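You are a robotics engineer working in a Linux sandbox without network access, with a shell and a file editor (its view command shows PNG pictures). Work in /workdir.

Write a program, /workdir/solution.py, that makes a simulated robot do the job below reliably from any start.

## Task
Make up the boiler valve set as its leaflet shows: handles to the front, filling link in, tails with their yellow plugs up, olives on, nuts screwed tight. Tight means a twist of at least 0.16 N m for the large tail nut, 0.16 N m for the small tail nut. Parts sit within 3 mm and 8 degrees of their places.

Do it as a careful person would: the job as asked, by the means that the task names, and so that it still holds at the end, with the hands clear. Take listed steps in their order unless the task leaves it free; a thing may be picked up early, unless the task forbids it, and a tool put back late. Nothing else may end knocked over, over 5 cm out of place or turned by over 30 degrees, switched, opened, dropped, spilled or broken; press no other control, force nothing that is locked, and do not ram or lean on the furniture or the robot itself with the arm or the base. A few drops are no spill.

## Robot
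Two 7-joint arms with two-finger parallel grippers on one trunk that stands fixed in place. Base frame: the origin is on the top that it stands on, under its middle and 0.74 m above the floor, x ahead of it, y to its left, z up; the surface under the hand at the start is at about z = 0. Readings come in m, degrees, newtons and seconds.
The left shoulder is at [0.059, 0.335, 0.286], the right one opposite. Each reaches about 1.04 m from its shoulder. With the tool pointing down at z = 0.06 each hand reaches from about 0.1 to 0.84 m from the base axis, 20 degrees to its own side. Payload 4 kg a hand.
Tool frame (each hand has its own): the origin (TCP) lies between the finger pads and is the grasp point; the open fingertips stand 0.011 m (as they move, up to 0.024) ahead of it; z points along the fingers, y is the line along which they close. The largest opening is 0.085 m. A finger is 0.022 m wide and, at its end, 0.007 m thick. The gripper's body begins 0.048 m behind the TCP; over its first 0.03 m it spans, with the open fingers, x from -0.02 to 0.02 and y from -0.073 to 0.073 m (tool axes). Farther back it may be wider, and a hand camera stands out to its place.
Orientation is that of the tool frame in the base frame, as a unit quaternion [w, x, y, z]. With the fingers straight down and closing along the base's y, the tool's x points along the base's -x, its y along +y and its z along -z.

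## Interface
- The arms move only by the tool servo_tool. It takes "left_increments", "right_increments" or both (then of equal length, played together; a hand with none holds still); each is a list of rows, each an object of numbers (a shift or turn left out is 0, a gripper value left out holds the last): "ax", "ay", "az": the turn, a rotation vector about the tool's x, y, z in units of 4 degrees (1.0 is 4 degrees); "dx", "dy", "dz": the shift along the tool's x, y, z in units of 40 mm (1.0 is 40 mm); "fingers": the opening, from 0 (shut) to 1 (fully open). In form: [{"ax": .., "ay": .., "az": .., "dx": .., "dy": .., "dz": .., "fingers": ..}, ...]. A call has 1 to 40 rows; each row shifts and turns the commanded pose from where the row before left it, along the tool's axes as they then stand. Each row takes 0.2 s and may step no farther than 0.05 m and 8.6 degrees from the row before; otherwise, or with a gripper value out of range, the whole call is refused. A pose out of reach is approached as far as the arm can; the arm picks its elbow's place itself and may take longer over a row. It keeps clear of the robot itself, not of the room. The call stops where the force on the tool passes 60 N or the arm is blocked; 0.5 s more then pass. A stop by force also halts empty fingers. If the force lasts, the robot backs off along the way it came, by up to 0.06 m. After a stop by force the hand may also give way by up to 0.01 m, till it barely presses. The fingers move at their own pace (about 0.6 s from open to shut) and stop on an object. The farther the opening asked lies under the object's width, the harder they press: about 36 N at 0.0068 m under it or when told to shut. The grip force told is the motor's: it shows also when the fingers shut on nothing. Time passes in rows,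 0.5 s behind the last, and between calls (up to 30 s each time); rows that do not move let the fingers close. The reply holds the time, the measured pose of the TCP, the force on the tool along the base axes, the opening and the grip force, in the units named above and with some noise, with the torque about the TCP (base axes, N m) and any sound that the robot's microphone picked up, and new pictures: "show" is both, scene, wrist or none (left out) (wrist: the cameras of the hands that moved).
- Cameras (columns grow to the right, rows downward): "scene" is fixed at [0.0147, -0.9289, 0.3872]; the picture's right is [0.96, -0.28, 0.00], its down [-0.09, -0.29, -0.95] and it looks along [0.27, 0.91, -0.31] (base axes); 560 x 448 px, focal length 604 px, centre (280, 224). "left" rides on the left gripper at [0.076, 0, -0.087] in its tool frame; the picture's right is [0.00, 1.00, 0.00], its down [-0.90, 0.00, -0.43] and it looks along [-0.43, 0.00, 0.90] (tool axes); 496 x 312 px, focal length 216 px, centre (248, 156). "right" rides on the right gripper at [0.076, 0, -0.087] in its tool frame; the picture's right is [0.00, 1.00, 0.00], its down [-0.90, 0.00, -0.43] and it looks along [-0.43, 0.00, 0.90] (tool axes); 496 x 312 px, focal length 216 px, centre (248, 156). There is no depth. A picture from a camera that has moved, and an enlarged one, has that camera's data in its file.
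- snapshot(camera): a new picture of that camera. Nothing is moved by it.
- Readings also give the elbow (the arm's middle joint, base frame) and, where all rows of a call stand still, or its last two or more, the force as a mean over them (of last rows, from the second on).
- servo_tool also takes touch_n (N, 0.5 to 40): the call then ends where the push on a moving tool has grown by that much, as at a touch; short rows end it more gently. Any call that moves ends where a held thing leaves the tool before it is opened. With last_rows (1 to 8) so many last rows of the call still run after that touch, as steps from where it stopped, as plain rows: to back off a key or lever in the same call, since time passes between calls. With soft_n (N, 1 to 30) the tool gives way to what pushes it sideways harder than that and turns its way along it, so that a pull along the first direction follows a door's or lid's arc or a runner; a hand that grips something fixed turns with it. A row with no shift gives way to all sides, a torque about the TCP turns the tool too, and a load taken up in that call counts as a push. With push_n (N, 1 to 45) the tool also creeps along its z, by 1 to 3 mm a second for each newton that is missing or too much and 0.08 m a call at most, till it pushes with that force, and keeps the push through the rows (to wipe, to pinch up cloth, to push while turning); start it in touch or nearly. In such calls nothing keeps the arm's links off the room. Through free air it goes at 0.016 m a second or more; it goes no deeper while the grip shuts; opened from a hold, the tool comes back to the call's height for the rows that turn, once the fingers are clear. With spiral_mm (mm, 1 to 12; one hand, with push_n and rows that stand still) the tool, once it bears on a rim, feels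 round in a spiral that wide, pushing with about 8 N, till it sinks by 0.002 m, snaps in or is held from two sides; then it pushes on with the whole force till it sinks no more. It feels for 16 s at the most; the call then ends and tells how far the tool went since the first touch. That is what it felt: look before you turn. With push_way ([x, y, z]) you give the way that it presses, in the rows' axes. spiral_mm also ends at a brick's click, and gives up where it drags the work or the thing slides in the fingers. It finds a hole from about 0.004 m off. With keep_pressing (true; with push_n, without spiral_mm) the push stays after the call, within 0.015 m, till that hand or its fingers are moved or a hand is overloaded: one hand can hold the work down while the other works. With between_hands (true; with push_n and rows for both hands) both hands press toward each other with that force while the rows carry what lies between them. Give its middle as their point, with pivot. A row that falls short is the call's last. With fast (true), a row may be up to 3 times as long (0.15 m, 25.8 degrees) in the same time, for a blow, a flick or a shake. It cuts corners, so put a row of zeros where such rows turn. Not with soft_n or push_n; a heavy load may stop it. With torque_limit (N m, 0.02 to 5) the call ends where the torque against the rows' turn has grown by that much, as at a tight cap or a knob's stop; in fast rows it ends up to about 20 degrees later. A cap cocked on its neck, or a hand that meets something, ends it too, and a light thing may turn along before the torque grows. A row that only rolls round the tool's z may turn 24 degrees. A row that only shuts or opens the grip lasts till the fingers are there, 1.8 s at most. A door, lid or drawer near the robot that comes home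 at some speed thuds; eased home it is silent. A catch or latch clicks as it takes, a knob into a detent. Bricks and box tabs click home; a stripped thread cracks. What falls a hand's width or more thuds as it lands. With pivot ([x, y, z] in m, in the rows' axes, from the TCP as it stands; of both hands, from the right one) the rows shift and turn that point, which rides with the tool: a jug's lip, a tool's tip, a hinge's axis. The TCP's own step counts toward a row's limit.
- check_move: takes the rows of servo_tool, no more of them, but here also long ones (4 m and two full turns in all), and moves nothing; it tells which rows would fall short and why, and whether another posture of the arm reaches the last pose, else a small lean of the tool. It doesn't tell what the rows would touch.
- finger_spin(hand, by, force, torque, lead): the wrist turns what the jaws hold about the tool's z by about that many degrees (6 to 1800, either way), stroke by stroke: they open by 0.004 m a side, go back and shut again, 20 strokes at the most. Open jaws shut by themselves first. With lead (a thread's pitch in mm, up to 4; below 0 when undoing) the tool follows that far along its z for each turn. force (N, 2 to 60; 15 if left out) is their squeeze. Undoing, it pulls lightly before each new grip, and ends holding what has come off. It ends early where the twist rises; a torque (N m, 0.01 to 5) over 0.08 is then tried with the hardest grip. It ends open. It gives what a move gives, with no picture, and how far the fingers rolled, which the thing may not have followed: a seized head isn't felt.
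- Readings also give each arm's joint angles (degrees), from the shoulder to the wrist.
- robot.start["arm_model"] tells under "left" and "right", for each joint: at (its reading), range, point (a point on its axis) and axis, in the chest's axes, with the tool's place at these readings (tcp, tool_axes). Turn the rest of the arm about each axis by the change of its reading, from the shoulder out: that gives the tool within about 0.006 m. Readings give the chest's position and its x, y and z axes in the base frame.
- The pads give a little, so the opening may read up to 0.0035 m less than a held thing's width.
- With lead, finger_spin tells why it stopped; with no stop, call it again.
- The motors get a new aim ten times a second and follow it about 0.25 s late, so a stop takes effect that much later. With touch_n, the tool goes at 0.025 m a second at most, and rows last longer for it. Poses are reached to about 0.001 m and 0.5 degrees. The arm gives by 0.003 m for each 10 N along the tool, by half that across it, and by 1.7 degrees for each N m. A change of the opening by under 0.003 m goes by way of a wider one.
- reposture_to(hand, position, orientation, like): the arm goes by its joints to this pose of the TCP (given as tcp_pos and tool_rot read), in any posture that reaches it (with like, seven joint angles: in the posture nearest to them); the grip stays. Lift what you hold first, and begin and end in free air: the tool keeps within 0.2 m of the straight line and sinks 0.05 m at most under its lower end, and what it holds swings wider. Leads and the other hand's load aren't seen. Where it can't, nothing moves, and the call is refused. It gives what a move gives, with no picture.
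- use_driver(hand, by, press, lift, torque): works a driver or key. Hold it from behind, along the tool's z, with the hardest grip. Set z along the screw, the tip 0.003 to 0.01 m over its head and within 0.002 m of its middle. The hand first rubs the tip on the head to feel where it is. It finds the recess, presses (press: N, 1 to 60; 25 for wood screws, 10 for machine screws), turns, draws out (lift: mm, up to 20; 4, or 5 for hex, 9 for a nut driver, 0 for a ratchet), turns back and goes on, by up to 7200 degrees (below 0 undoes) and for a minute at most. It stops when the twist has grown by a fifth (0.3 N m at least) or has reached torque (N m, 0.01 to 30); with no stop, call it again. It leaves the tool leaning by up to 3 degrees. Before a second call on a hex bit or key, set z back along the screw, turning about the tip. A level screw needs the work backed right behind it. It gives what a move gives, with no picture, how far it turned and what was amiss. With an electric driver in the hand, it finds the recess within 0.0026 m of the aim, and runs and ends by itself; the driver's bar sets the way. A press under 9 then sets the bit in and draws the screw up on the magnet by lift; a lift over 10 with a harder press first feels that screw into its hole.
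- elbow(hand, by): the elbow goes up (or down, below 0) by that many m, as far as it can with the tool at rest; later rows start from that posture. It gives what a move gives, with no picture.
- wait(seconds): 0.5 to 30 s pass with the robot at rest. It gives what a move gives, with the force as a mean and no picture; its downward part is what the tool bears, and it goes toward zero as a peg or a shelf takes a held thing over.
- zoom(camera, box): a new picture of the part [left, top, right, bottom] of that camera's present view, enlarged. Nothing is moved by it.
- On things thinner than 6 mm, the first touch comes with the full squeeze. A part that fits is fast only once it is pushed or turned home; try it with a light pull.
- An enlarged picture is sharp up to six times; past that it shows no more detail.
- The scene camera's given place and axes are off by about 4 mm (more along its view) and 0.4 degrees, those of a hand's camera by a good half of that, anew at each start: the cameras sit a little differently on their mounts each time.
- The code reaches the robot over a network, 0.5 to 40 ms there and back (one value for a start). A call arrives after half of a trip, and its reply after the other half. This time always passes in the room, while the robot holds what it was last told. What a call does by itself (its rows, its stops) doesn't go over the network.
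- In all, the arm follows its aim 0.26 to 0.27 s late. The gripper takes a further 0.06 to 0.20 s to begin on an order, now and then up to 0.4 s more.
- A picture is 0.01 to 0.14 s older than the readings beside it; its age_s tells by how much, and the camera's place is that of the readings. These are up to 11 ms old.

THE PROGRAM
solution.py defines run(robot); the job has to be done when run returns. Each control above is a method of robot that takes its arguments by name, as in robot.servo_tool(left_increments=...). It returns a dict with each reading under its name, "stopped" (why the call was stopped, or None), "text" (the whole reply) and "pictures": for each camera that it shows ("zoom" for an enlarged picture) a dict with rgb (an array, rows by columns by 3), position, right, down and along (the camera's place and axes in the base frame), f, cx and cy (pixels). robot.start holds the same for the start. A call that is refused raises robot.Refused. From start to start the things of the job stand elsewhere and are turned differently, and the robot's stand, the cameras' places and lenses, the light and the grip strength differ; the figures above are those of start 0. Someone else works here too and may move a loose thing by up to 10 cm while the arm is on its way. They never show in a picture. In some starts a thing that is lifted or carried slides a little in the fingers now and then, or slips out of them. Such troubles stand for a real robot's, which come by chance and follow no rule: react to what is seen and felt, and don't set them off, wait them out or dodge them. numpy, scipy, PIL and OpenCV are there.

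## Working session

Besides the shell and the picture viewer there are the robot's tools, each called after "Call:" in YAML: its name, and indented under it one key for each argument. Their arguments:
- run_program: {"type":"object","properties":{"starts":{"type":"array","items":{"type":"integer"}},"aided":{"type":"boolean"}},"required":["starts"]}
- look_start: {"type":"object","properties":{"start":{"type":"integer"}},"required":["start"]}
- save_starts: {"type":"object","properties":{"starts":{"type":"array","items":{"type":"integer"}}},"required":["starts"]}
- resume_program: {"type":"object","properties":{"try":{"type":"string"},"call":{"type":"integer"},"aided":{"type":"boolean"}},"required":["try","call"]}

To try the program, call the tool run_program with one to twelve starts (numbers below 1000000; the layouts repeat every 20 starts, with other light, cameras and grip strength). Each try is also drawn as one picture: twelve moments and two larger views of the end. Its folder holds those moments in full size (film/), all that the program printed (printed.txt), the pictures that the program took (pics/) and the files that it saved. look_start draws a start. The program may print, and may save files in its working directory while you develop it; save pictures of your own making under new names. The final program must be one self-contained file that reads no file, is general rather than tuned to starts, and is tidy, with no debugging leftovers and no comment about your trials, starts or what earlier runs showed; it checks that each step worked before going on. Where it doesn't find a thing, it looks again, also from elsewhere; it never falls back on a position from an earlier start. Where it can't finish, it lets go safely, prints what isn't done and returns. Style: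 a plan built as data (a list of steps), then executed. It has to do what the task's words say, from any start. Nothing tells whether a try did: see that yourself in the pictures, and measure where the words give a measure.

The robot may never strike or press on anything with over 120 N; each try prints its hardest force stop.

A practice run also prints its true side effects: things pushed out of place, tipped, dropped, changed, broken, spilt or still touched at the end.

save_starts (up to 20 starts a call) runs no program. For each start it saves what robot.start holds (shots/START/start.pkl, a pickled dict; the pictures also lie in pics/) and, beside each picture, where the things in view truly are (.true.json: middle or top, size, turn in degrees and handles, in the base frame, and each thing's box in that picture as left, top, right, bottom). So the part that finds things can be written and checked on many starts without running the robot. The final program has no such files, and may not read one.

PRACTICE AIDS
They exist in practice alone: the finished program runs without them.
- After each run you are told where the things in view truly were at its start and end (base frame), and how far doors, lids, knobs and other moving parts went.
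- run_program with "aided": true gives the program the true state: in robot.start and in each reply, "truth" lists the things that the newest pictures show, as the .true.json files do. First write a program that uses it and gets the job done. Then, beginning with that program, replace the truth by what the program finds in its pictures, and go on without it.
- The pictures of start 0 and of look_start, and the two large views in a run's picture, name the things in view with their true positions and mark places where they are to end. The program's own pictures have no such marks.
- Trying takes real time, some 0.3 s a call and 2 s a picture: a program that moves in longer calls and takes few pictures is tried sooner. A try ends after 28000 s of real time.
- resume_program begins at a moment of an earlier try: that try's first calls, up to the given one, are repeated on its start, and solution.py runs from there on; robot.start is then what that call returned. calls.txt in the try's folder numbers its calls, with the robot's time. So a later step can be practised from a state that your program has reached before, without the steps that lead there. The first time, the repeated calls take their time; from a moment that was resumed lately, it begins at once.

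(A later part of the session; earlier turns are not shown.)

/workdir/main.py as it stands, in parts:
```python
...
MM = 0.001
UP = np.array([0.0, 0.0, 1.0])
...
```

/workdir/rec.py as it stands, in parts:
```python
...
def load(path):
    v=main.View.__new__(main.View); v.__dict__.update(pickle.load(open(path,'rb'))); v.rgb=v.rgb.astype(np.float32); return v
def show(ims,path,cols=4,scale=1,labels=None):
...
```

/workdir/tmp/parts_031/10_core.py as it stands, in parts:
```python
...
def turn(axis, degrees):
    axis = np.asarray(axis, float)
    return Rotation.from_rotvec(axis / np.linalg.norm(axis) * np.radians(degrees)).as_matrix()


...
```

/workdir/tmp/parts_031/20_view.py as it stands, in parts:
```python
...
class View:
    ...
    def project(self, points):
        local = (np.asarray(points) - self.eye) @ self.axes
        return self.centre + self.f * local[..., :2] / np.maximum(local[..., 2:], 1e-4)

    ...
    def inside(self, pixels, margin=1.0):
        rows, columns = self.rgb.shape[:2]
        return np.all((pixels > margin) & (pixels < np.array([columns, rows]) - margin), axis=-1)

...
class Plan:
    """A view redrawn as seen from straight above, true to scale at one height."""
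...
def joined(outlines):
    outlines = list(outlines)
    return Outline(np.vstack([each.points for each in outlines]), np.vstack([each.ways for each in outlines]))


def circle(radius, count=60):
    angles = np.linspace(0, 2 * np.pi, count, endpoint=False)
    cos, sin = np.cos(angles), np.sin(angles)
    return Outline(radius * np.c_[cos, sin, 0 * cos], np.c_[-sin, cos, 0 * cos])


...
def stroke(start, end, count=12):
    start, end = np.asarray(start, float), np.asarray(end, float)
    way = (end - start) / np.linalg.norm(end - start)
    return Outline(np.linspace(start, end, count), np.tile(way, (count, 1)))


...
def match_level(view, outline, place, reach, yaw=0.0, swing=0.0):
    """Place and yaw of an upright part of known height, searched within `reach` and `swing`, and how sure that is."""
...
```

```bash
cd /workdir && cat build.py droptest.py dropplan.py devrun.py sh.py lg.sh dbg.sh hist.py ed.py; nproc; ls runs | tail -5
```

```text
import glob
src=''.join(open(f).read() for f in sorted(glob.glob('/workdir/parts/*.py')))
open('/workdir/main.py','w').write(src)
"""dev: the whole job with deliberate drops, to exercise the recovery"""
from devrun import *
import re
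class Enough(Exception): pass
def run(robot):
    n=int(re.search(r'start(\d+)',os.getcwd()).group(1)); rng=np.random.default_rng(n)
    from dropplan import schedule, LIMIT
    plan=schedule(n,rng)
    robot=instrument(robot); t0=time.time()
    sight,carry,dbg=main.Job.sight_target,main.Job.carry_out,main.Job.debug
    def state(part):
        std={'olive':0.0285,'nut':0.026,'link':0.029}.get(part.family)
        return [(np.round(np.array(t['centre'])*1000).astype(int).tolist(),t['tilt']) for t in robot.truth if t['name']==part_name(part)]
    def debug(self,tag,arm,part,hold,extra=None):
        dbg(self,tag,arm,part,hold,extra)
        if tag in('strays','rescue'): robot.P('      truth',state(part))
        if robot.n>LIMIT: raise Enough()
    def sight_target(self,arm,step):
        k=[s is step for s in main.PLAN].index(True)
        if k in plan:
            plan.remove(k); p=step.part
            z=arm.aim[0][2]+rng.uniform(0.03,0.15)
            arm.move(at_height(arm.aim[0],z),step=0.02)
            if rng.random()<0.5 and p.family!='link': arm.move(arm.aim[0]+np.r_[rng.normal(size=2)*0.006,0],arm.aim[1]@turn((0,1,0),-rng.uniform(5,25)))
            arm.play([(at_height(arm.aim[0],z+0.02),arm.aim[1])],p.width+0.005,rest=4); arm.fingers(0)
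            robot.P('DROP',k,p.name,round(z,3)); self.dropped=robot.n
            raise Trouble('dropped')
        return sight(self,arm,step)
    bad=set(); notes=[]
    def carry_out(self,step):
        if step.station in bad or step.part.family=='link' and bad&{2,3}: return True
        self.dropped=None; n0=robot.n; ok=carry(self,step)
        if self.dropped or not ok: notes.append(f"{''.join(w[0] for w in step.part.name.split())}{step.station}:{'ok' if ok else 'FAIL'}@{n0}+{robot.n-n0}")
        if not ok and step.part.family in('valve','tail'): bad.add(step.station)
        return True
    main.Job.debug=debug
    if plan:
        main.Job.sight_target=sight_target; main.Job.carry_out=carry_out
        main.Job.tighten=lambda self,arm,part,top,yaw: arm.move(at_height(top,0.205),step=0.02)
        main.print=robot.P
    try: main.run(robot)
    except Exception as e:
        print('EXC',robot.n,repr(e)[:200]); robot.P(traceback.format_exc())
    print(*notes,'calls',robot.n,'real %.0f'%(time.time()-t0),'cpu %.0f'%time.process_time())
LIMIT=1300
def schedule(n,rng):
    if n<43: return set()
    out=set()
    k=n%3
    if k==0: out|=set(rng.choice(4,2,replace=False))|{9+rng.integers(4)}|{13+rng.integers(4)}
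    if k==1: out|=set(5+rng.choice(4,2,replace=False))|{4}|{13+rng.integers(4)}
    if k==2: out|=set(9+rng.choice(4,2,replace=False))|set(13+rng.choice(4,3,replace=False))
    return {int(k) for k in out}
"""dev wrapper: records views, logs truth"""
from exp import *
import main, time, traceback
def part_name(p): return {'valve':lambda:f"{p.name.split()[0]} {p.colour}-handled valve",'tail':lambda:p.name.split()[0]+' plugged copper tail','olive':lambda:p.name.split()[0]+' tail olive','nut':lambda:p.name.split()[0]+' tail nut','link':lambda:'filling link'}[p.family]()
def instrument(robot):
    robot=Rec(robot); out=open('dbg.txt','w'); cnt=[0]
    def P(*a): print(*a,file=out); out.flush()
    robot.P=P
    def nearest(p,at):
        c=[t for t in robot.truth or [] if t['name']==part_name(p)]
        return min(c,key=lambda t:np.linalg.norm(np.array(t['centre'])-at)) if c else None
    def wrapv(name):
        f=getattr(main.Arm,name)
        def g(self,*a,**k):
            v=f(self,*a,**k); cnt[0]+=1; v.truth=robot.truth; v.mount=self.mount; keep(v,f'{robot.n:04d}{self.side[0]}'); return v
        setattr(main.Arm,name,g)
    wrapv('picture'); wrapv('close_up')
    def debug(self,tag,arm,part,hold,extra=None):
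        s=f'#{robot.n} t{arm.shared["reply"]["time_s"]:.0f} {part.name} {tag} w{arm.width*1000:.1f} F{arm.reading("force")} {"" if extra is None else extra}'
        if tag in('gripped','hover') and robot.truth is not None:
            arm.close_up(arm.tcp+arm.axes@np.array([0,0,0.025]),0.05)
        if hold is not None and tag in('gripped','hover','target'):
            top=arm.tcp+arm.axes@hold.place; t=nearest(part,top)
            if t:
                c=np.r_[t['centre'][:2],t['foot_top_z'][1]-0.010*(part.family=='link')]
                if part.family=='valve': c=c+heading(t['yaw']+90)*(0.0045 if 'red' in t['name'] else -0.008)
                s+=f" err{np.round((c-top)*1000,1)} yaw{t['yaw']} tilt{t['tilt']}"
        P(s)
    main.Job.debug=debug
    return robot
def run(robot):
    robot=instrument(robot); t0=time.time()
    try: main.run(robot)
    except Exception as e:
        print('EXC',robot.n,repr(e)[:300]); robot.P(traceback.format_exc())
    print('calls',robot.n,'real %.0f'%(time.time()-t0),'cpu %.0f'%time.process_time())
import sys,glob
from exp import *
run,a,b=sys.argv[1],int(sys.argv[2]),int(sys.argv[3]); cols=int(sys.argv[4]) if len(sys.argv)>4 else 3
fs=[f for f in sorted(glob.glob(f'runs/{run}/v/*.pkl')) if a<=int(f[-9:-5])<=b][:9]
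show([load(f).rgb for f in fs],'tmp/a.png',cols,0.8,[f[-9:-4] for f in fs])
#!/bin/bash
# lg.sh run from to
sed -n "${2},${3}p" runs/$1/log.txt | sed -E "s/ q\[[^]]*\]//; s/'hand': '[a-z]*', //; s/'position'.*'like': \[[^]]*\]//; s/servo_ //; s/; the commanded pose now.*got//; s/stopped in row/STOP/" | cut -c1-${4:-190}
#!/bin/bash
sed -E 's/np.float64\(([-0-9.]{1,5})[0-9e-]*\)/\1/g; s/([0-9]\.[0-9]{3})[0-9]+/\1/g; s/array//; s/  +/ /g; s/ F\[[^]]*\]//' runs/$1/dbg.txt | cut -c1-${2:-170}
import sys,glob,pickle,numpy as np
run,key=sys.argv[1],sys.argv[2]; last=None
seen={}
for f in sorted(glob.glob(f'runs/{run}/v/*.pkl')):
    T=pickle.load(open(f,'rb')).get('truth') or []
    for t in T:
        if key in t['name']:
            k=(t['name'],tuple(np.round(np.array(t['centre'])/0.004).astype(int)),round(t['tilt']/15))
            if k not in seen: seen[k]=[f[-9:-4],f[-9:-4],t]
            seen[k][1]=f[-9:-4]
for k,(a,b,t) in seen.items(): print(a,b,t['name'],t['centre'],t['yaw'],t['tilt'])
def edit(p,*pairs):
    s=open('/workdir/parts/'+p).read()
    for a,b in pairs:
        assert s.count(a)==1,(s.count(a),a); s=s.replace(a,b)
    open('/workdir/parts/'+p,'w').write(s)
def between(p,a,b,new):
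    s=open('/workdir/parts/'+p).read(); i=s.index(a); j=s.index(b,i) if b else len(s)
    open('/workdir/parts/'+p,'w').write(s[:i]+new+s[j:])
2
031_start47
031_start48
031_start49
031_start50
031_start51
```

View /workdir/start0/pics/000_scene.png

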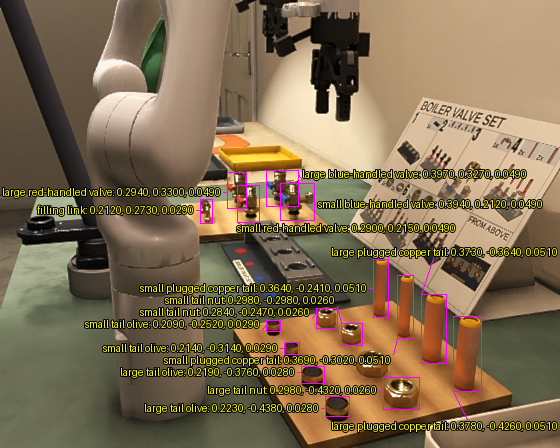

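```bash
cd /workdir && cat exp.py rec.py | head -90; for f in olive; do grep -h "olive \(gripped\|hover\|down\|felt\)" runs/0{29,31}_start*/dbg.txt | sed -E 's/.*(large|small) olive ([a-z]+) w([0-9.]+).*/\1 \2 \3/' | sort | uniq -c | awk '{printf "%s:%s:%s(%s) ", $2,$3,$4,$1}'; done; echo; python3 - <<'E'
import json,glob,numpy as np
for f in sorted(glob.glob('shots/*/pics/*scene.true.json'))[:20]:
    T=json.load(open(f)); T=T if isinstance(T,list) else T.get('things',T)
    if f.endswith('x'): continue
    names=[t['name'] for t in T]
    print(f.split('/')[1],[(t['name'][:10],t.get('centre'),t.get('yaw')) for t in T if not any(k in t['name'] for k in('valve','tail','link')) or 'jig' in t['name']])
    break
E
```

```text
import sys; sys.path.insert(0,'/workdir')
from main import *
from rec import *
import json
np.set_printoptions(precision=2,suppress=True,linewidth=170)
def swing(a,p,y0,y1,pitch=0):
    n=max(1,int(np.ceil(abs(y1-y0)/90))); p0=a.aim[0]; poses=[]; s=a.aim
    for i in range(1,n+1):
        poses+=a.line(p0+(p-p0)*i/n,down(y0+(y1-y0)*i/n,pitch*i/n),start=s); s=poses[-1]
    a.play(poses,rest=1)
def setup(robot):
    robot=Rec(robot); sh={'reply':robot.start}; L=Arm(robot,'left',sh); R=Arm(robot,'right',sh)
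    m,jig=pickle.load(open('/workdir/cal0.pkl','rb')); L.mount=m['l']; R.mount=m['r']
    return robot,L,R,jig
def over(a,p,R,z=0.2,**k):
    a.move(at_height(a.aim[0],max(z,a.aim[0][2]))); a.move(at_height(p,z),R,**k)
def say(a,tag,ref=None):
    p,R=a.pose(); print(tag,(p-(0 if ref is None else ref))*1000,'F',a.reading('force'),'T',a.reading('ft_torque'),'w',a.width*1000,a.shared['reply']['stopped'] or '')
def side(robot,P,half,name):
    p=robot.start['pictures'].get('scene') or pickle.load(open('/workdir/shots/0/start.pkl','rb'))['pictures']['scene']
    d=P-p['position']; u=p['cx']+p['f']*(d@p['right'])/(d@p['along']); v=p['cy']+p['f']*(d@p['down'])/(d@p['along'])
    r=robot.zoom(camera='scene',box=[int(u-half),int(v-half*0.8),int(u+half),int(v+half*0.8)]); Image.fromarray(r['pictures']['zoom']['rgb']).save(name+'.png')
def draw(v,o,place,axes=np.eye(3),scale=2,im=None,col=(0,255,0)):
    im=cv2.resize(np.clip(v.rgb,0,255).astype(np.uint8),None,fx=scale,fy=scale,interpolation=cv2.INTER_CUBIC) if im is None else im
    for u in v.project(place+o.points@axes.T)*scale: cv2.circle(im,(int(u[0]),int(u[1])),1,col,-1)
    return im
def profile(v,c,lo=0.003,hi=0.019):
    E=edge_field(v.rgb,1.0); rs=np.arange(lo,hi,0.00005); s=np.array([agreement(v,E,c+circle(r).points,circle(r).ways).mean() for r in rs])
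    return ' '.join('%.2f:%.2f'%(rs[i]*1000,s[i]) for i in range(1,len(s)-1) if s[i]>s[i-1] and s[i]>=s[i+1] and s[i]>0.3)
def lean_for(a,p,yaw,least=0.268):
    for pitch in range(0,-50,-2):
        if np.linalg.norm(p-down(yaw,pitch)[:,2]*(WRIST_BACK+0.02)-a.shoulder)>least: return pitch
def tru(robot,*names):
    for t in robot.truth:
        if any(n in t['name'] for n in names): print('   ',t['name'],t['centre'],t['yaw'],t['tilt'],t['foot_top_z'])
"""dev: recording proxy + helpers"""
import pickle, os, numpy as np, main
from PIL import Image
VERB=[1]
def fill(start):
    import re
    n=int(re.search(r'start(\d+)',os.getcwd()).group(1))%20
    base=pickle.load(open(f'/workdir/shots/{n}/start.pkl','rb')); d=dict(start)
    d['pictures']={**base['pictures'],**(start.get('pictures') or {})}; d.setdefault('arm_model',base['arm_model']); return d
class Rec:
    def __init__(s,robot):
        s._r=robot; s.start=fill(robot.start); s.Refused=robot.Refused; s.n=0; s.truth=robot.start.get('truth'); s.log=open('log.txt','w')
    def __getattr__(s,name):
        def f(**kw):
            r=getattr(s._r,name)(**kw); s.n+=1
            if r.get('truth'): s.truth=r['truth']
            h=kw.get('hand') or ('left' if 'left_increments' in kw else 'right' if 'right_increments' in kw else None)
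            o={k:v for k,v in kw.items() if 'increments' not in k}
            if h and 'time_s' in r:
                rows=kw.get(h+'_increments',[])
                s.log.write(f"#{s.n} {r['time_s']} {name[:6]} {h[0]} n{len(rows)} {o if o else ''} p{np.round(np.array(r[h+'_tcp_pos'])*1000,1).tolist()} q{r[h+'_tool_rot']} F{r[h+'_force']} T{r[h+'_ft_torque']} w{r[h+'_width']*1000:.1f} g{r[h+'_gripper_force']} J{[round(a) for a in r[h+'_joint angles']]} {r['stopped'] or ''} {({k:v for k,v in r.items() if not k.startswith(('left','right','chest','stopped in')) and k not in ('stopped','text','time_s','pictures','truth','taken')} or '')}\n")
            else: s.log.write(f"#{s.n} {name} {o}\n")
            if any(w in (r.get('text') or '') for w in('reach','short','commanded')) and not r.get('stopped'): open('text.txt','a').write(f"#{s.n} {r['text']}\n")
            s.log.flush(); s.last=r
            return r
        return f
def keep(view,name):
    os.makedirs('v',exist_ok=True)
    d=dict(view.__dict__); d['rgb']=view.rgb.astype(np.uint8); pickle.dump(d,open(f'v/{name}.pkl','wb')); Image.fromarray(d['rgb']).save(f'v/{name}.png'); return view
def load(path):
    v=main.View.__new__(main.View); v.__dict__.update(pickle.load(open(path,'rb'))); v.rgb=v.rgb.astype(np.float32); return v
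def show(ims,path,cols=4,scale=1,labels=None):
    import cv2
    ims=[np.clip(i,0,255).astype(np.uint8) for i in ims]; ims=[np.dstack([i]*3) if i.ndim==2 else i for i in ims]
    if scale!=1: ims=[cv2.resize(i,None,fx=scale,fy=scale,interpolation=cv2.INTER_AREA if scale<1 else cv2.INTER_CUBIC) for i in ims]
    h=max(i.shape[0] for i in ims); w=max(i.shape[1] for i in ims); M=np.zeros((h*((len(ims)+cols-1)//cols),w*cols,3),np.uint8)
    for k,i in enumerate(ims):
        M[k//cols*h:k//cols*h+i.shape[0],k%cols*w:k%cols*w+i.shape[1]]=i
        if labels: cv2.putText(M,str(labels[k]),(k%cols*w+2,k//cols*h+11),0,0.4,(0,255,255),1)
    Image.fromarray(M).save(path)
large:down:24.2(10) large:down:24.3(8) large:down:24.4(1) large:down:24.5(1) large:down:24.6(9) large:down:24.7(5) large:down:24.8(8) large:down:24.9(2) large:down:25.0(4) large:down:25.1(2) large:down:25.6(2) large:felt:21.5(1) large:gripped:24.3(2) large:gripped:24.4(1) large:gripped:24.5(1) large:gripped:24.7(4) large:gripped:24.8(7) large:gripped:24.9(3) large:gripped:25.0(3) large:gripped:25.1(1) large:gripped:25.6(1) large:hover:24.2(3) large:hover:24.3(5) large:hover:24.4(1) large:hover:24.5(1) large:hover:24.6(3) large:hover:24.7(3) large:hover:24.8(4) large:hover:24.9(2) large:hover:25.0(4) large:hover:25.1(3) large:hover:25.6(1) small:down:17.3(1) small:down:17.4(6) small:down:17.5(4) small:down:17.6(2) small:down:17.7(2) small:down:17.9(4) small:down:18.0(7) small:down:18.2(4) small:down:18.3(1) small:down:18.4(1) small:felt:15.0(1) small:gripped:17.3(2) small:gripped:17.5(3) small:gripped:17.6(1) small:gripped:17.7(4) small:gripped:17.8(1) small:gripped:17.9(3) small:gripped:18.0(3) small:gripped:18.1(1) small:gripped:18.2(4) small:gripped:18.3(1) small:gripped:18.4(2) small:hover:17.3(1) small:hover:17.4(6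) small:hover:17.5(4) small:hover:17.6(2) small:hover:17.7(2) small:hover:17.9(2) small:hover:18.0(3) small:hover:18.2(4) small:hover:18.3(1) small:hover:18.4(1) 
0 []
```

```bash
cd /workdir && for s in 41 43 44 45 46 47 48 49 50 51; do echo "== $s"; grep -h "trouble\|DROP" runs/031_start$s/dbg.txt | sed -E 's/ F\[[^]]*\]//; s/ trouble//; s/ t[0-9]+//' | cut -c1-95 | head -9; done
```

```text
== 41
#500 large olive w0.3 the right arm did not get through: stopped in row 7 (right hand): the hel
#1282 large olive w85.2 the large olive is not to be seen
== 43
DROP 4 filling link 0.092
#189 filling link w0.2 dropped
DROP 6 small tail 0.2
#305 small tail w0.0 dropped
DROP 7 small tail 0.183
#527 small tail w0.1 dropped
DROP 13 large nut 0.194
#1009 large nut w0.0 dropped
== 44
DROP 9 large olive 0.114
#406 large olive w0.2 dropped
DROP 11 small olive 0.114
#606 small olive w0.1 dropped
#1290 small olive w30.6 something is in the way of the small olive
== 45
DROP 2 small blue valve 0.222
#129 small blue valve w0.0 dropped
DROP 3 large blue valve 0.218
#232 large blue valve w0.0 dropped
#271 large blue valve w0.0 the left arm did not get through: stopped in row 7 (left hand): the 
DROP 11 small olive 0.167
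#640 small olive w0.0 dropped
#836 large nut w0.0 the right arm did not get through: stopped in row 8 (right hand): the held 
DROP 15 small nut 0.174
== 46
DROP 4 filling link 0.121
#209 filling link w0.2 dropped
#340 filling link w85.1 the right arm refused a move: it found no way there; nothing moved
#474 filling link w85.1 the right arm refused a move: it found no way there; nothing moved
#608 filling link w85.1 the right arm refused a move: it found no way there; nothing moved
#742 filling link w85.1 the right arm refused a move: it found no way there; nothing moved
#883 filling link w85.1 the right arm refused a move: it found no way there; nothing moved
#1017 filling link w85.3 the right arm refused a move: it found no way there; nothing moved
DROP 6 small tail 0.241
== 47
#75 large red valve w46.6 the large red valve is not seated
#126 large red valve w0.0 the left arm did not get through: stopped in row 17 (left hand): the 
#322 small red valve w0.0 the left arm did not get through: stopped in row 8 (left hand): the h
#401 small red valve w19.0 the fingers did not close on the small red valve
#435 small red valve w19.2 the fingers did not close on the small red valve
#660 small red valve w85.5 the small red valve is not to be seen
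#883 small red valve w85.5 the small red valve is not to be seen
#1063 filling link w0.0 the right arm did not get through: stopped in row 6 (right hand): the h
#1076 filling link w39.5 the right arm did not get through: out of reach
== 48
DROP 0 large red valve 0.209
#50 large red valve w0.2 dropped
DROP 1 small red valve 0.223
#206 small red valve w0.1 dropped
#420 small red valve w85.3 the small red valve is not to be seen
#634 small red valve w85.3 the small red valve is not to be seen
DROP 11 small olive 0.159
#1038 small olive w0.0 dropped
#1223 large olive w24.2 the large olive does not go home
== 49
DROP 4 filling link 0.136
#206 filling link w0.0 dropped
DROP 5 large tail 0.208
#275 large tail w0.0 dropped
#316 large tail w34.8 something is in the way of the large tail
#353 large tail w34.9 something is in the way of the large tail
#464 small tail w27.2 something is in the way of the small tail
#499 small tail w27.4 something is in the way of the small tail
DROP 6 small tail 0.144
== 50
DROP 11 small olive 0.123
#504 small olive w0.0 dropped
#1169 small olive w32.0 the right arm did not get through: out of reach
== 51
DROP 1 small red valve 0.152
#85 small red valve w0.0 dropped
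#125 small red valve w37.7 something is in the way of the small red valve
#167 small red valve w37.3 something is in the way of the small red valve
#255 small red valve w19.2 the fingers did not close on the small red valve
#297 small red valve w19.2 the fingers did not close on the small red valve
#339 small red valve w19.1 the fingers did not close on the small red valve
#497 small red valve w19.2 the small red valve slipped out of the fingers
#543 small blue valve w19.3 the small blue valve slipped out of the fingers
```

```bash
cd /workdir && python3 hist.py 031_start48 "small red"; python3 hist.py 031_start47 "small red"; python3 hist.py 031_start44 "small tail olive";  python3 hist.py 031_start50 "small tail olive"; python3 hist.py 031_start49 "copper tail" | tail -9; ./dbg.sh 031_start48 200 | grep -A3 "small red valve strays" | head -24; ./dbg.sh 031_start50 220 | grep  "small olive \(strays\|exam\|confirm\|rescue\)" | head -24
```

```text
0003r 0144l small red-handled valve [0.294, 0.302, 0.049] -74.0 0
0167l 0202l small red-handled valve [0.559, 0.393, 0.044] -92.0 0
0212l 1314r small red-handled valve [0.511, 0.248, 0.018] -162.0 90
0005r 0313l small red-handled valve [0.344, 0.273, 0.049] -94.0 0
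0326l 0351l small red-handled valve [0.355, 0.321, 0.034] 14.0 96
0373l 0390l small red-handled valve [0.629, 0.435, 0.017] 17.0 97
0409l 0426l small red-handled valve [0.629, 0.433, 0.017] 15.0 97
0443l 1300r small red-handled valve [0.63, 0.432, 0.017] 14.0 97
0003r 0515r small tail olive [0.213, -0.184, 0.029] -91.0 0
0003r 0589r small tail olive [0.212, -0.246, 0.029] -91.0 0
0519r 0519r small tail olive [0.213, -0.182, 0.047] -91.0 0
0523r 0523r small tail olive [0.295, 0.062, 0.198] -91.0 0
0526r 0526r small tail olive [0.335, 0.06, 0.197] -91.0 0
0532r 0532r small tail olive [0.336, 0.062, 0.19] -91.0 0
0540r 1216r small tail olive [0.336, 0.063, 0.107] -88.0 0
0598r 0598r small tail olive [0.212, -0.245, 0.029] -91.0 0
0602r 0602r small tail olive [0.212, -0.245, 0.048] -90.0 1
0003r 0497r small tail olive [0.182, -0.263, 0.029] -87.0 0
0003r 0453r small tail olive [0.185, -0.325, 0.029] -87.0 0
0457r 0457r small tail olive [0.186, -0.323, 0.046] -89.0 1
0461r 0461r small tail olive [0.247, 0.013, 0.196] -89.0 1
0464r 0464r small tail olive [0.286, 0.013, 0.197] -89.0 1
0475r 0475r small tail olive [0.287, 0.014, 0.189] -89.0 1
0483r 1287r small tail olive [0.286, 0.014, 0.107] -84.0 0
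0501r 0501r small tail olive [0.184, -0.264, 0.047] -88.0 0
0510r 1300r small tail olive [0.181, -0.261, 0.03] -93.0 20
0713r 0713r small plugged copper tail [0.295, -0.038, 0.181] -112.0 1
0716r 0716r small plugged copper tail [0.334, -0.04, 0.179] -112.0 1
0727r 0727r small plugged copper tail [0.335, -0.038, 0.152] -112.0 1
0733r 1315r small plugged copper tail [0.336, -0.038, 0.135] -112.0 0
0842r 1315r large plugged copper tail [0.322, -0.446, 0.028] 73.0 90
0916r 0916r small plugged copper tail [0.29, -0.105, 0.187] -99.0 0
0919r 0919r small plugged copper tail [0.333, -0.106, 0.186] -99.0 0
0930r 0930r small plugged copper tail [0.335, -0.104, 0.153] -98.0 0
0936r 1315r small plugged copper tail [0.335, -0.104, 0.135] -98.0 0
#125 t199 small red valve strays w85.3 (([268.6, 414. , 229.4]), [(array([298.27, 302.68, 93.39]), 2, 0.69)])
 truth [([294, 302, 49], 0)]
#140 t220 small red valve examined w85.3 (([299.26, 303.49, 92.19]), 4, 0.63)
#154 t244 small red valve rescue w22.9 
--
#177 t272 small red valve strays w84.7 (([564. , 396.14, 0. ]), [(array([563.72, 391.94, 86.54]), 1, 0.68)])
 truth [([559, 393, 44], 0)]
#192 t288 small red valve examined w84.7 (([563.58, 392.53, 86.74]), 0, 0.67)
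#195 t291 small red valve confirm w43.1 (([563.58, 392.53, 87. ]), (array([0.56, 0.39, 0.09]), -2.12))
--
#222 t319 small red valve strays w85.3 (([563.6, 394.2, 243.6]), [(array([530. , 207.1 , 15.04]), 89, 0.57)])
 truth [([511, 248, 18], 90)]
#235 t337 small red valve examined w85.3 
#250 t358 small red valve strays w85.3 (([268.6, 414. , 229.4]), [])
 truth [([511, 248, 18], 90)]
#277 t388 small red valve strays w85.3 (([320. , 330.14, 0. ]), [])
 truth [([511, 248, 18], 90)]
#292 t406 small red valve strays w85.3 (([500. , 330.14, 0. ]), [])
 truth [([511, 248, 18], 90)]
#303 t434 small red valve strays w85.3 (([140. , 330.14, 0. ]), [])
 truth [([511, 248, 18], 90)]
#316 t451 small red valve strays w85.3 (([320. , 110.14, 0. ]), [])
 truth [([511, 248, 18], 90)]
#331 t469 small red valve strays w85.3 (([500. , 110.14, 0. ]), [])
#438 t522 small olive confirm w38.2 (([ 254.8, -260.4, 32. ]), None)
#441 t524 small olive confirm w38.2 (([ 258. , -322.8, 32. ]), None)
#444 t526 small olive confirm w38.2 (([ 184.4, -326. , 32. ]), (array([ 0.19, -0.32, 0.03]), 0.0))
#483 t569 small olive confirm w38.2 (([ 254.8, -260.4, 32. ]), None)
#486 t571 small olive confirm w38.2 (([ 258. , -322.8, 32. ]), None)
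#489 t573 small olive confirm w38.2 (([ 182.8, -264.4, 32. ]), (array([ 0.18, -0.26, 0.03]), 0.0))
#516 t600 small olive strays w85.2 (([ 192.8, -264. , 143.1]), [(array([ 261.65, -321.95, 32. ]), 0, 0.75), (array([ 180.99, -260.43, 32. ]), 0, 0.75), (array([ 258.51, -260.33, 32. ]), 0, 0.74), (array([ 188.03, -386.83
#531 t624 small olive examined w85.2 
#542 t644 small olive examined w85.2 (([ 180.71, -260.7 , 32. ]), 0, 0.77)
#545 t651 small olive confirm w37.9 (([ 180.71, -260.7 , 32. ]), None)
#560 t672 small olive examined w85.3 
#571 t688 small olive examined w85.3 
#582 t702 small olive examined w85.3 (([ 185.67, -327.01, 32. ]), 0, 0.51)
#585 t710 small olive confirm w37.9 (([ 185.67, -327.01, 32. ]), None)
#600 t731 small olive examined w85.1 
#615 t756 small olive examined w85.1 
#628 t776 small olive confirm w37.8 (([ 257.2, -261.2, 32. ]), None)
#631 t778 small olive confirm w37.8 (([ 260.4, -321.2, 32. ]), None)
#634 t780 small olive confirm w37.8 (([ 187.6, -324.4, 32. ]), None)
#637 t782 small olive confirm w37.8 (([ 180.4, -260.4, 32. ]), None)
#640 t785 small olive confirm w37.8 (([ 337.2, -261.2, 32. ]), None)
#643 t787 small olive confirm w37.8 (([ 340.4, -320.4, 32. ]), None)
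#646 t790 small olive confirm w37.8 (([ 186.8, -387.6, 32. ]), None)
#649 t792 small olive confirm w37.8 (([ 192.4, -450. , 32. ]), None)
```

```bash
cd /workdir && python3 sh.py 031_start48 208 236 3
```

```text
(no output)
```

View /workdir/tmp/a.png

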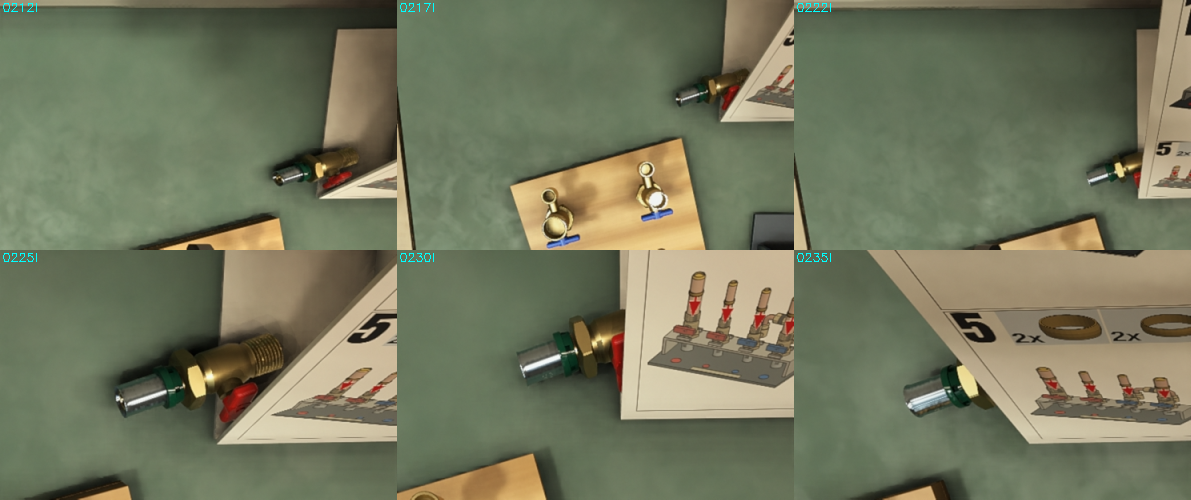

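```bash
cd /workdir && python3 - <<'E'
import glob,re,collections
d=collections.defaultdict(list)
for f in glob.glob('runs/03[01]_start*/dbg.txt')+glob.glob('runs/029_start*/dbg.txt'):
    for l in open(f):
        m=re.search(r't\d+ (.*) hover .*\] \((?:np.float64\()?([-0-9.e]+)\)?, ([0-9.]+)\)',l)
        if m: d[m.group(1).replace('red ','').replace('blue ','')].append((round(float(m.group(3)),2),round(float(m.group(2)),1)))
for k,v in d.items(): print(k,len(v),sorted(v)[:9],'med',sorted(v)[len(v)//2])
E
./lg.sh 031_start50 1160 1170 200; python3 sh.py 031_start46 212 224 3; cp tmp/a.png tmp/b.png;  python3 sh.py 031_start47 1064 1080 3; python3 hist.py 031_start47 link;  python3 hist.py 031_start46 link
```

```text
large valve 32 [(0.43, 0.4), (0.56, 3.3), (0.57, 4.4), (0.59, -0.8), (0.6, -1.4), (0.6, -0.7), (0.61, -1.0), (0.61, -1.0), (0.61, -0.8)] med (0.65, -1.0)
small valve 28 [(0.53, 14.4), (0.56, -0.7), (0.58, -0.9), (0.62, -1.2), (0.66, -0.8), (0.66, -0.6), (0.69, -1.2), (0.7, -0.3), (0.74, -0.4)] med (0.79, -0.8)
filling link 13 [(0.21, 12.3), (0.3, -1.1), (0.35, -0.8), (0.36, -0.2), (0.38, -0.5), (0.39, -1.8), (0.39, -0.9), (0.39, -0.8), (0.41, -1.2)] med (0.39, -0.9)
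large tail 30 [(0.32, -0.4), (0.34, -0.7), (0.38, -0.1), (0.4, -0.8), (0.43, -1.6), (0.48, -0.4), (0.48, -0.4), (0.5, -1.2), (0.51, -0.9)] med (0.58, 0.3)
small tail 27 [(0.29, 0.0), (0.35, 2.5), (0.39, -0.6), (0.42, -0.8), (0.44, -0.9), (0.5, -0.7), (0.51, -0.8), (0.51, -0.7), (0.52, -0.9)] med (0.57, 5.1)
large olive 30 [(0.17, 0.4), (0.18, 2.3), (0.18, 2.8), (0.21, 1.5), (0.22, 3.3), (0.29, -0.4), (0.32, -1.9), (0.44, 1.0), (0.46, 0.4)] med (0.57, -0.7)
small olive 26 [(0.41, 0.5), (0.44, 0.1), (0.44, 0.3), (0.45, -0.3), (0.47, -0.0), (0.48, -0.8), (0.48, -0.5), (0.53, -0.4), (0.57, -0.2)] med (0.65, -0.6)
large nut 15 [(0.38, 5.7), (0.55, -0.8), (0.59, -1.1), (0.59, -0.9), (0.63, -1.0), (0.66, -2.3), (0.66, -0.6), (0.68, 0.3), (0.69, -0.8)] med (0.68, 0.3)
small nut 15 [(0.62, 0.5), (0.65, -1.2), (0.7, -0.9), (0.72, -0.1), (0.72, 0.2), (0.73, -1.5), (0.73, -1.3), (0.73, -1.0), (0.75, -0.6)] med (0.73, -1.0)
#1160 1540.3 r n2  p[305.3, 210.4, 259.2] F[-0.4, -0.9, -0.2] T[-0.03, 0.0, -0.01] w30.1 g0.1 J[76, 33, 26, 74, -25, 66, -134]  {'head pan, tilt': [-7.7, 63.0]}
#1161 1541.0 r n1  p[307.1, 200.0, 259.9] F[-0.7, 0.5, 0.2] T[-0.01, 0.01, -0.02] w30.1 g0.0 J[76, 32, 26, 76, -24, 66, -133]  {'head pan, tilt': [-7.7, 63.0]}
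#1162 1549.0 r n19 {'touch_n': 6} p[305.9, 200.2, 75.2] F[0.1, -0.8, 0.4] T[-0.02, -0.01, 0.04] w30.1 g0.1 J[73, 44, 20, 90, -35, 40, -121]  {'head pan, tilt': [-7.7, 63.0]}
#1163 1551.4 r n8 {'touch_n': 6} p[304.9, 208.1, 42.4] F[0.5, -0.3, 0.6] T[-0.01, 0.0, 0.02] w30.4 g0.6 J[72, 48, 18, 90, -36, 37, -120] STOP 8 (right hand): the force on the tool changed by as much a
#1164 1552.3 r n2  p[306.1, 209.5, 42.4] F[-1.3, -3.4, 8.8] T[-0.16, 0.03, 0.0] w31.0 g1.4 J[72, 48, 18, 89, -36, 37, -119]  {'head pan, tilt': [-7.7, 63.0]}
#1165 1553.0 r n1  p[306.1, 209.5, 42.4] F[-1.8, -5.7, 13.6] T[-0.21, 0.11, 0.01] w31.0 g1.8 J[72, 48, 18, 89, -36, 37, -119]  {'head pan, tilt': [-7.7, 63.0]}
#1166 1553.8 r n1  p[306.4, 209.6, 42.3] F[-3.0, -8.5, 19.0] T[-0.33, 0.13, 0.04] w31.3 g2.7 J[72, 48, 18, 89, -36, 38, -119]  {'head pan, tilt': [-7.7, 63.0]}
#1167 1554.5 r n1  p[306.4, 209.6, 42.2] F[-1.7, -8.7, 23.8] T[-0.35, 0.22, 0.04] w31.7 g3.0 J[72, 48, 18, 89, -36, 37, -119]  {'head pan, tilt': [-7.7, 63.0]}
#1168 1555.2 r n1  p[306.4, 209.6, 42.2] F[-1.5, -10.7, 27.3] T[-0.45, 0.29, 0.06] w31.7 g4.1 J[72, 48, 18, 89, -36, 37, -119]  {'head pan, tilt': [-7.7, 63.0]}
#1169 1556.5 r n1  p[306.3, 209.9, 42.1] F[-2.4, -13.4, 33.4] T[-0.53, 0.26, 0.05] w32.0 g5.4 J[73, 49, 19, 88, -36, 38, -120]  {'head pan, tilt': [-7.7, 63.0]}
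#1170 1557.7 r n3  p[306.3, 209.9, 42.1] F[-3.6, -13.3, 32.8] T[-0.54, 0.25, 0.07] w31.8 g5.8 J[73, 49, 19, 88, -36, 38, -120]  {'head pan, tilt': [-7.7, 63.0]}
0005r 1061r filling link [0.269, 0.334, 0.029] -94.0 0
1069r 1300r filling link [0.25, 0.343, 0.026] -136.0 85
0005r 0193r filling link [0.299, 0.223, 0.029] -89.0 0
0205r 0205r filling link [0.298, 0.223, 0.029] -89.0 1
0215r 1312r filling link [0.33, 0.232, 0.026] -66.0 85
```

View /workdir/tmp/b.png

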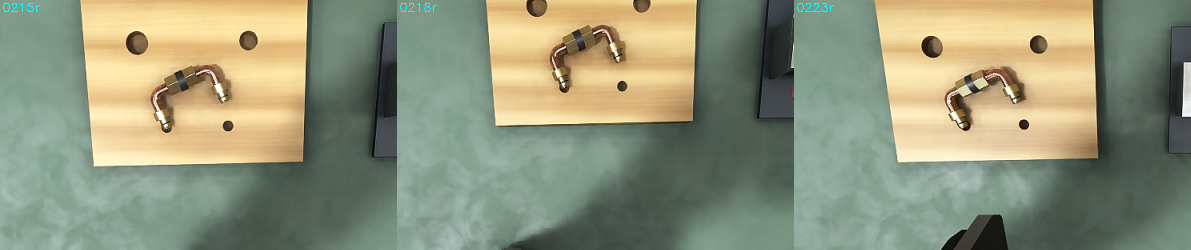

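View /workdir/tmp/a.png

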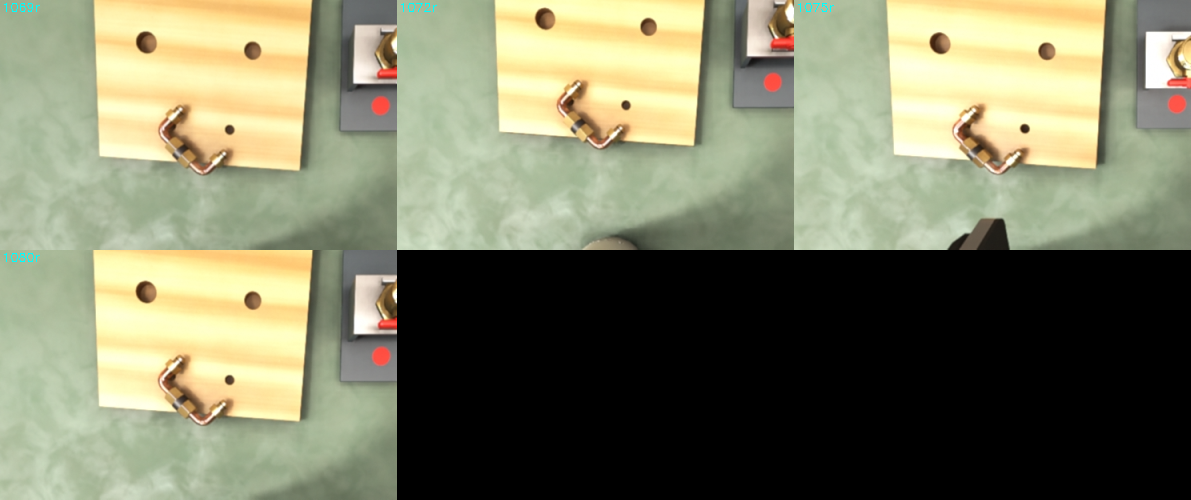

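```bash
cd /workdir && ls runs/031_start46/v | sed -n 1,200p | grep pkl | tr '\n' ' ' | cut -c1-900; cat > t15.py <<'E'
from exp import *
import glob
def lying():
    sides=[((9,1),(15.5,1),0)]
    P=[]
    def s(a,b,n): 
        for m in (1,-1): P.append(stroke((a[0]*MM,m*a[1]*MM,0),(b[0]*MM,m*b[1]*MM,0),n))
    for x in(-9.5,9.5): s((x,5),(x,15),7)
    s((-8,4),(8,4),8)
    for x in (-1,1): s((x*6,16),(x*9,16),2)
    s((5,18),(5,27),6); s((-5,18),(-5,25),5)
    s((4.3,31),(-2,37.3),6)
    s((-7,28),(-15,28),6); s((-5,38),(-15,38),7)
    for y in (25.5,40.5): s((-18,y),(-24,y),5)
    for x in (-17,-25): s((x,27),(x,39),6)
    for y in (28,38): s((-26.5,y),(-33,y),4)
    s((-36,31),(-36,35),3)
    return joined(P)
if __name__=='__main__':
    o=lying(); ims=[]
    fs=[f for f in sorted(glob.glob('runs/031_start46/v/*.pkl')) if 224<int(f[-9:-5])<300]
    for f in fs:
        v=load(f); c=np.array([0.33,0.232,0.026])
        u=v.project(c)
        if not v.inside(u,40): continue
        pl=Plan(v,c,0.07,0.00025)
        best=max((match_level(v,o,c,0.02,y,20) for y in (25,)),key=lambda r:r[2])
        print(f,v.f,best)
        im=np.ascontiguousarray(pl.rgb[::-1,::-1].astype(np.uint8))
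        for p in (best[0]+o.points@turn(UP,best[1]).T-c)/0.00025: cv2.circle(im,(int(280-p[1]),int(280-p[0])),1,(0,255,0),-1)
        ims.append(im)
    show(ims[:4],'tmp/a.png',2)
E
OMP_NUM_THREADS=1 python3 t15.py
```

```text
0005r.pkl 0007r.pkl 0009r.pkl 0011r.pkl 0013r.pkl 0015r.pkl 0022l.pkl 0024l.pkl 0026l.pkl 0028l.pkl 0030l.pkl 0034l.pkl 0036l.pkl 0038l.pkl 0041l.pkl 0053l.pkl 0058l.pkl 0061l.pkl 0067l.pkl 0073l.pkl 0078l.pkl 0085l.pkl 0090l.pkl 0093l.pkl 0104l.pkl 0112l.pkl 0117l.pkl 0123l.pkl 0128l.pkl 0131l.pkl 0142l.pkl 0148l.pkl 0153l.pkl 0160l.pkl 0165l.pkl 0168l.pkl 0179l.pkl 0185l.pkl 0193r.pkl 0205r.pkl 0215r.pkl 0218r.pkl 0223r.pkl 0228r.pkl 0230r.pkl 0234r.pkl 0236r.pkl 0239r.pkl 0241r.pkl 0243r.pkl 0245r.pkl 0248r.pkl 0251r.pkl 0256r.pkl 0259r.pkl 0262r.pkl 0267r.pkl 0272r.pkl 0275r.pkl 0278r.pkl 0281r.pkl 0286r.pkl 0291r.pkl 0296r.pkl 0301r.pkl 0306r.pkl 0311r.pkl 0314r.pkl 0317r.pkl 0322r.pkl 0325r.pkl 0328r.pkl 0331r.pkl 0334r.pkl 0339r.pkl 0346r.pkl 0349r.pkl 0354r.pkl 0359r.pkl 0361r.pkl 0365r.pkl 0367r.pkl 0370r.pkl 0372r.pkl 0374r.pkl 0376r.pkl 0379r.pkl 0382r.pkl 0385r.pkl 0390r.pkl 
runs/031_start46/v/0228r.pkl 527.1 (array([0.34, 0.24, 0.03]), np.float64(25.065017849229303), 0.2689116727790918)
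runs/031_start46/v/0230r.pkl 215.7 (array([0.34, 0.24, 0.03]), np.float64(22.29092294877908), 0.34258665456434195)
runs/031_start46/v/0234r.pkl 215.7 (array([0.34, 0.24, 0.03]), np.float64(22.529321729286522), 0.3905930784048037)
runs/031_start46/v/0236r.pkl 215.7 (array([0.34, 0.24, 0.03]), np.float64(22.637684811335358), 0.3486852454527238)
runs/031_start46/v/0239r.pkl 525.8 (array([0.34, 0.24, 0.03]), np.float64(25.216726164097672), 0.2787777622740014)
runs/031_start46/v/0241r.pkl 215.7 (array([0.34, 0.24, 0.03]), np.float64(21.098929046241878), 0.33998473932235956)
runs/031_start46/v/0243r.pkl 215.7 (array([0.34, 0.24, 0.03]), np.float64(23.092809755940472), 0.3761633522766798)
runs/031_start46/v/0245r.pkl 215.7 (array([0.34, 0.24, 0.03]), np.float64(22.269250332369314), 0.35032180113595196)
runs/031_start46/v/0248r.pkl 426.3 (array([0.34, 0.24, 0.03]), np.float64(23.157827605169775), 0.37593338070480614)
runs/031_start46/v/0251r.pkl 370.2 (array([0.34, 0.24, 0.03]), np.float64(23.244518070808844), 0.3928191408325208)
runs/031_start46/v/0256r.pkl 418.0 (array([0.35, 0.24, 0.03]), np.float64(23.26619068721861), 0.35483080555428687)
runs/031_start46/v/0262r.pkl 355.5 (array([0.34, 0.24, 0.03]), np.float64(24.761601219492558), 0.322279076274444)
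```

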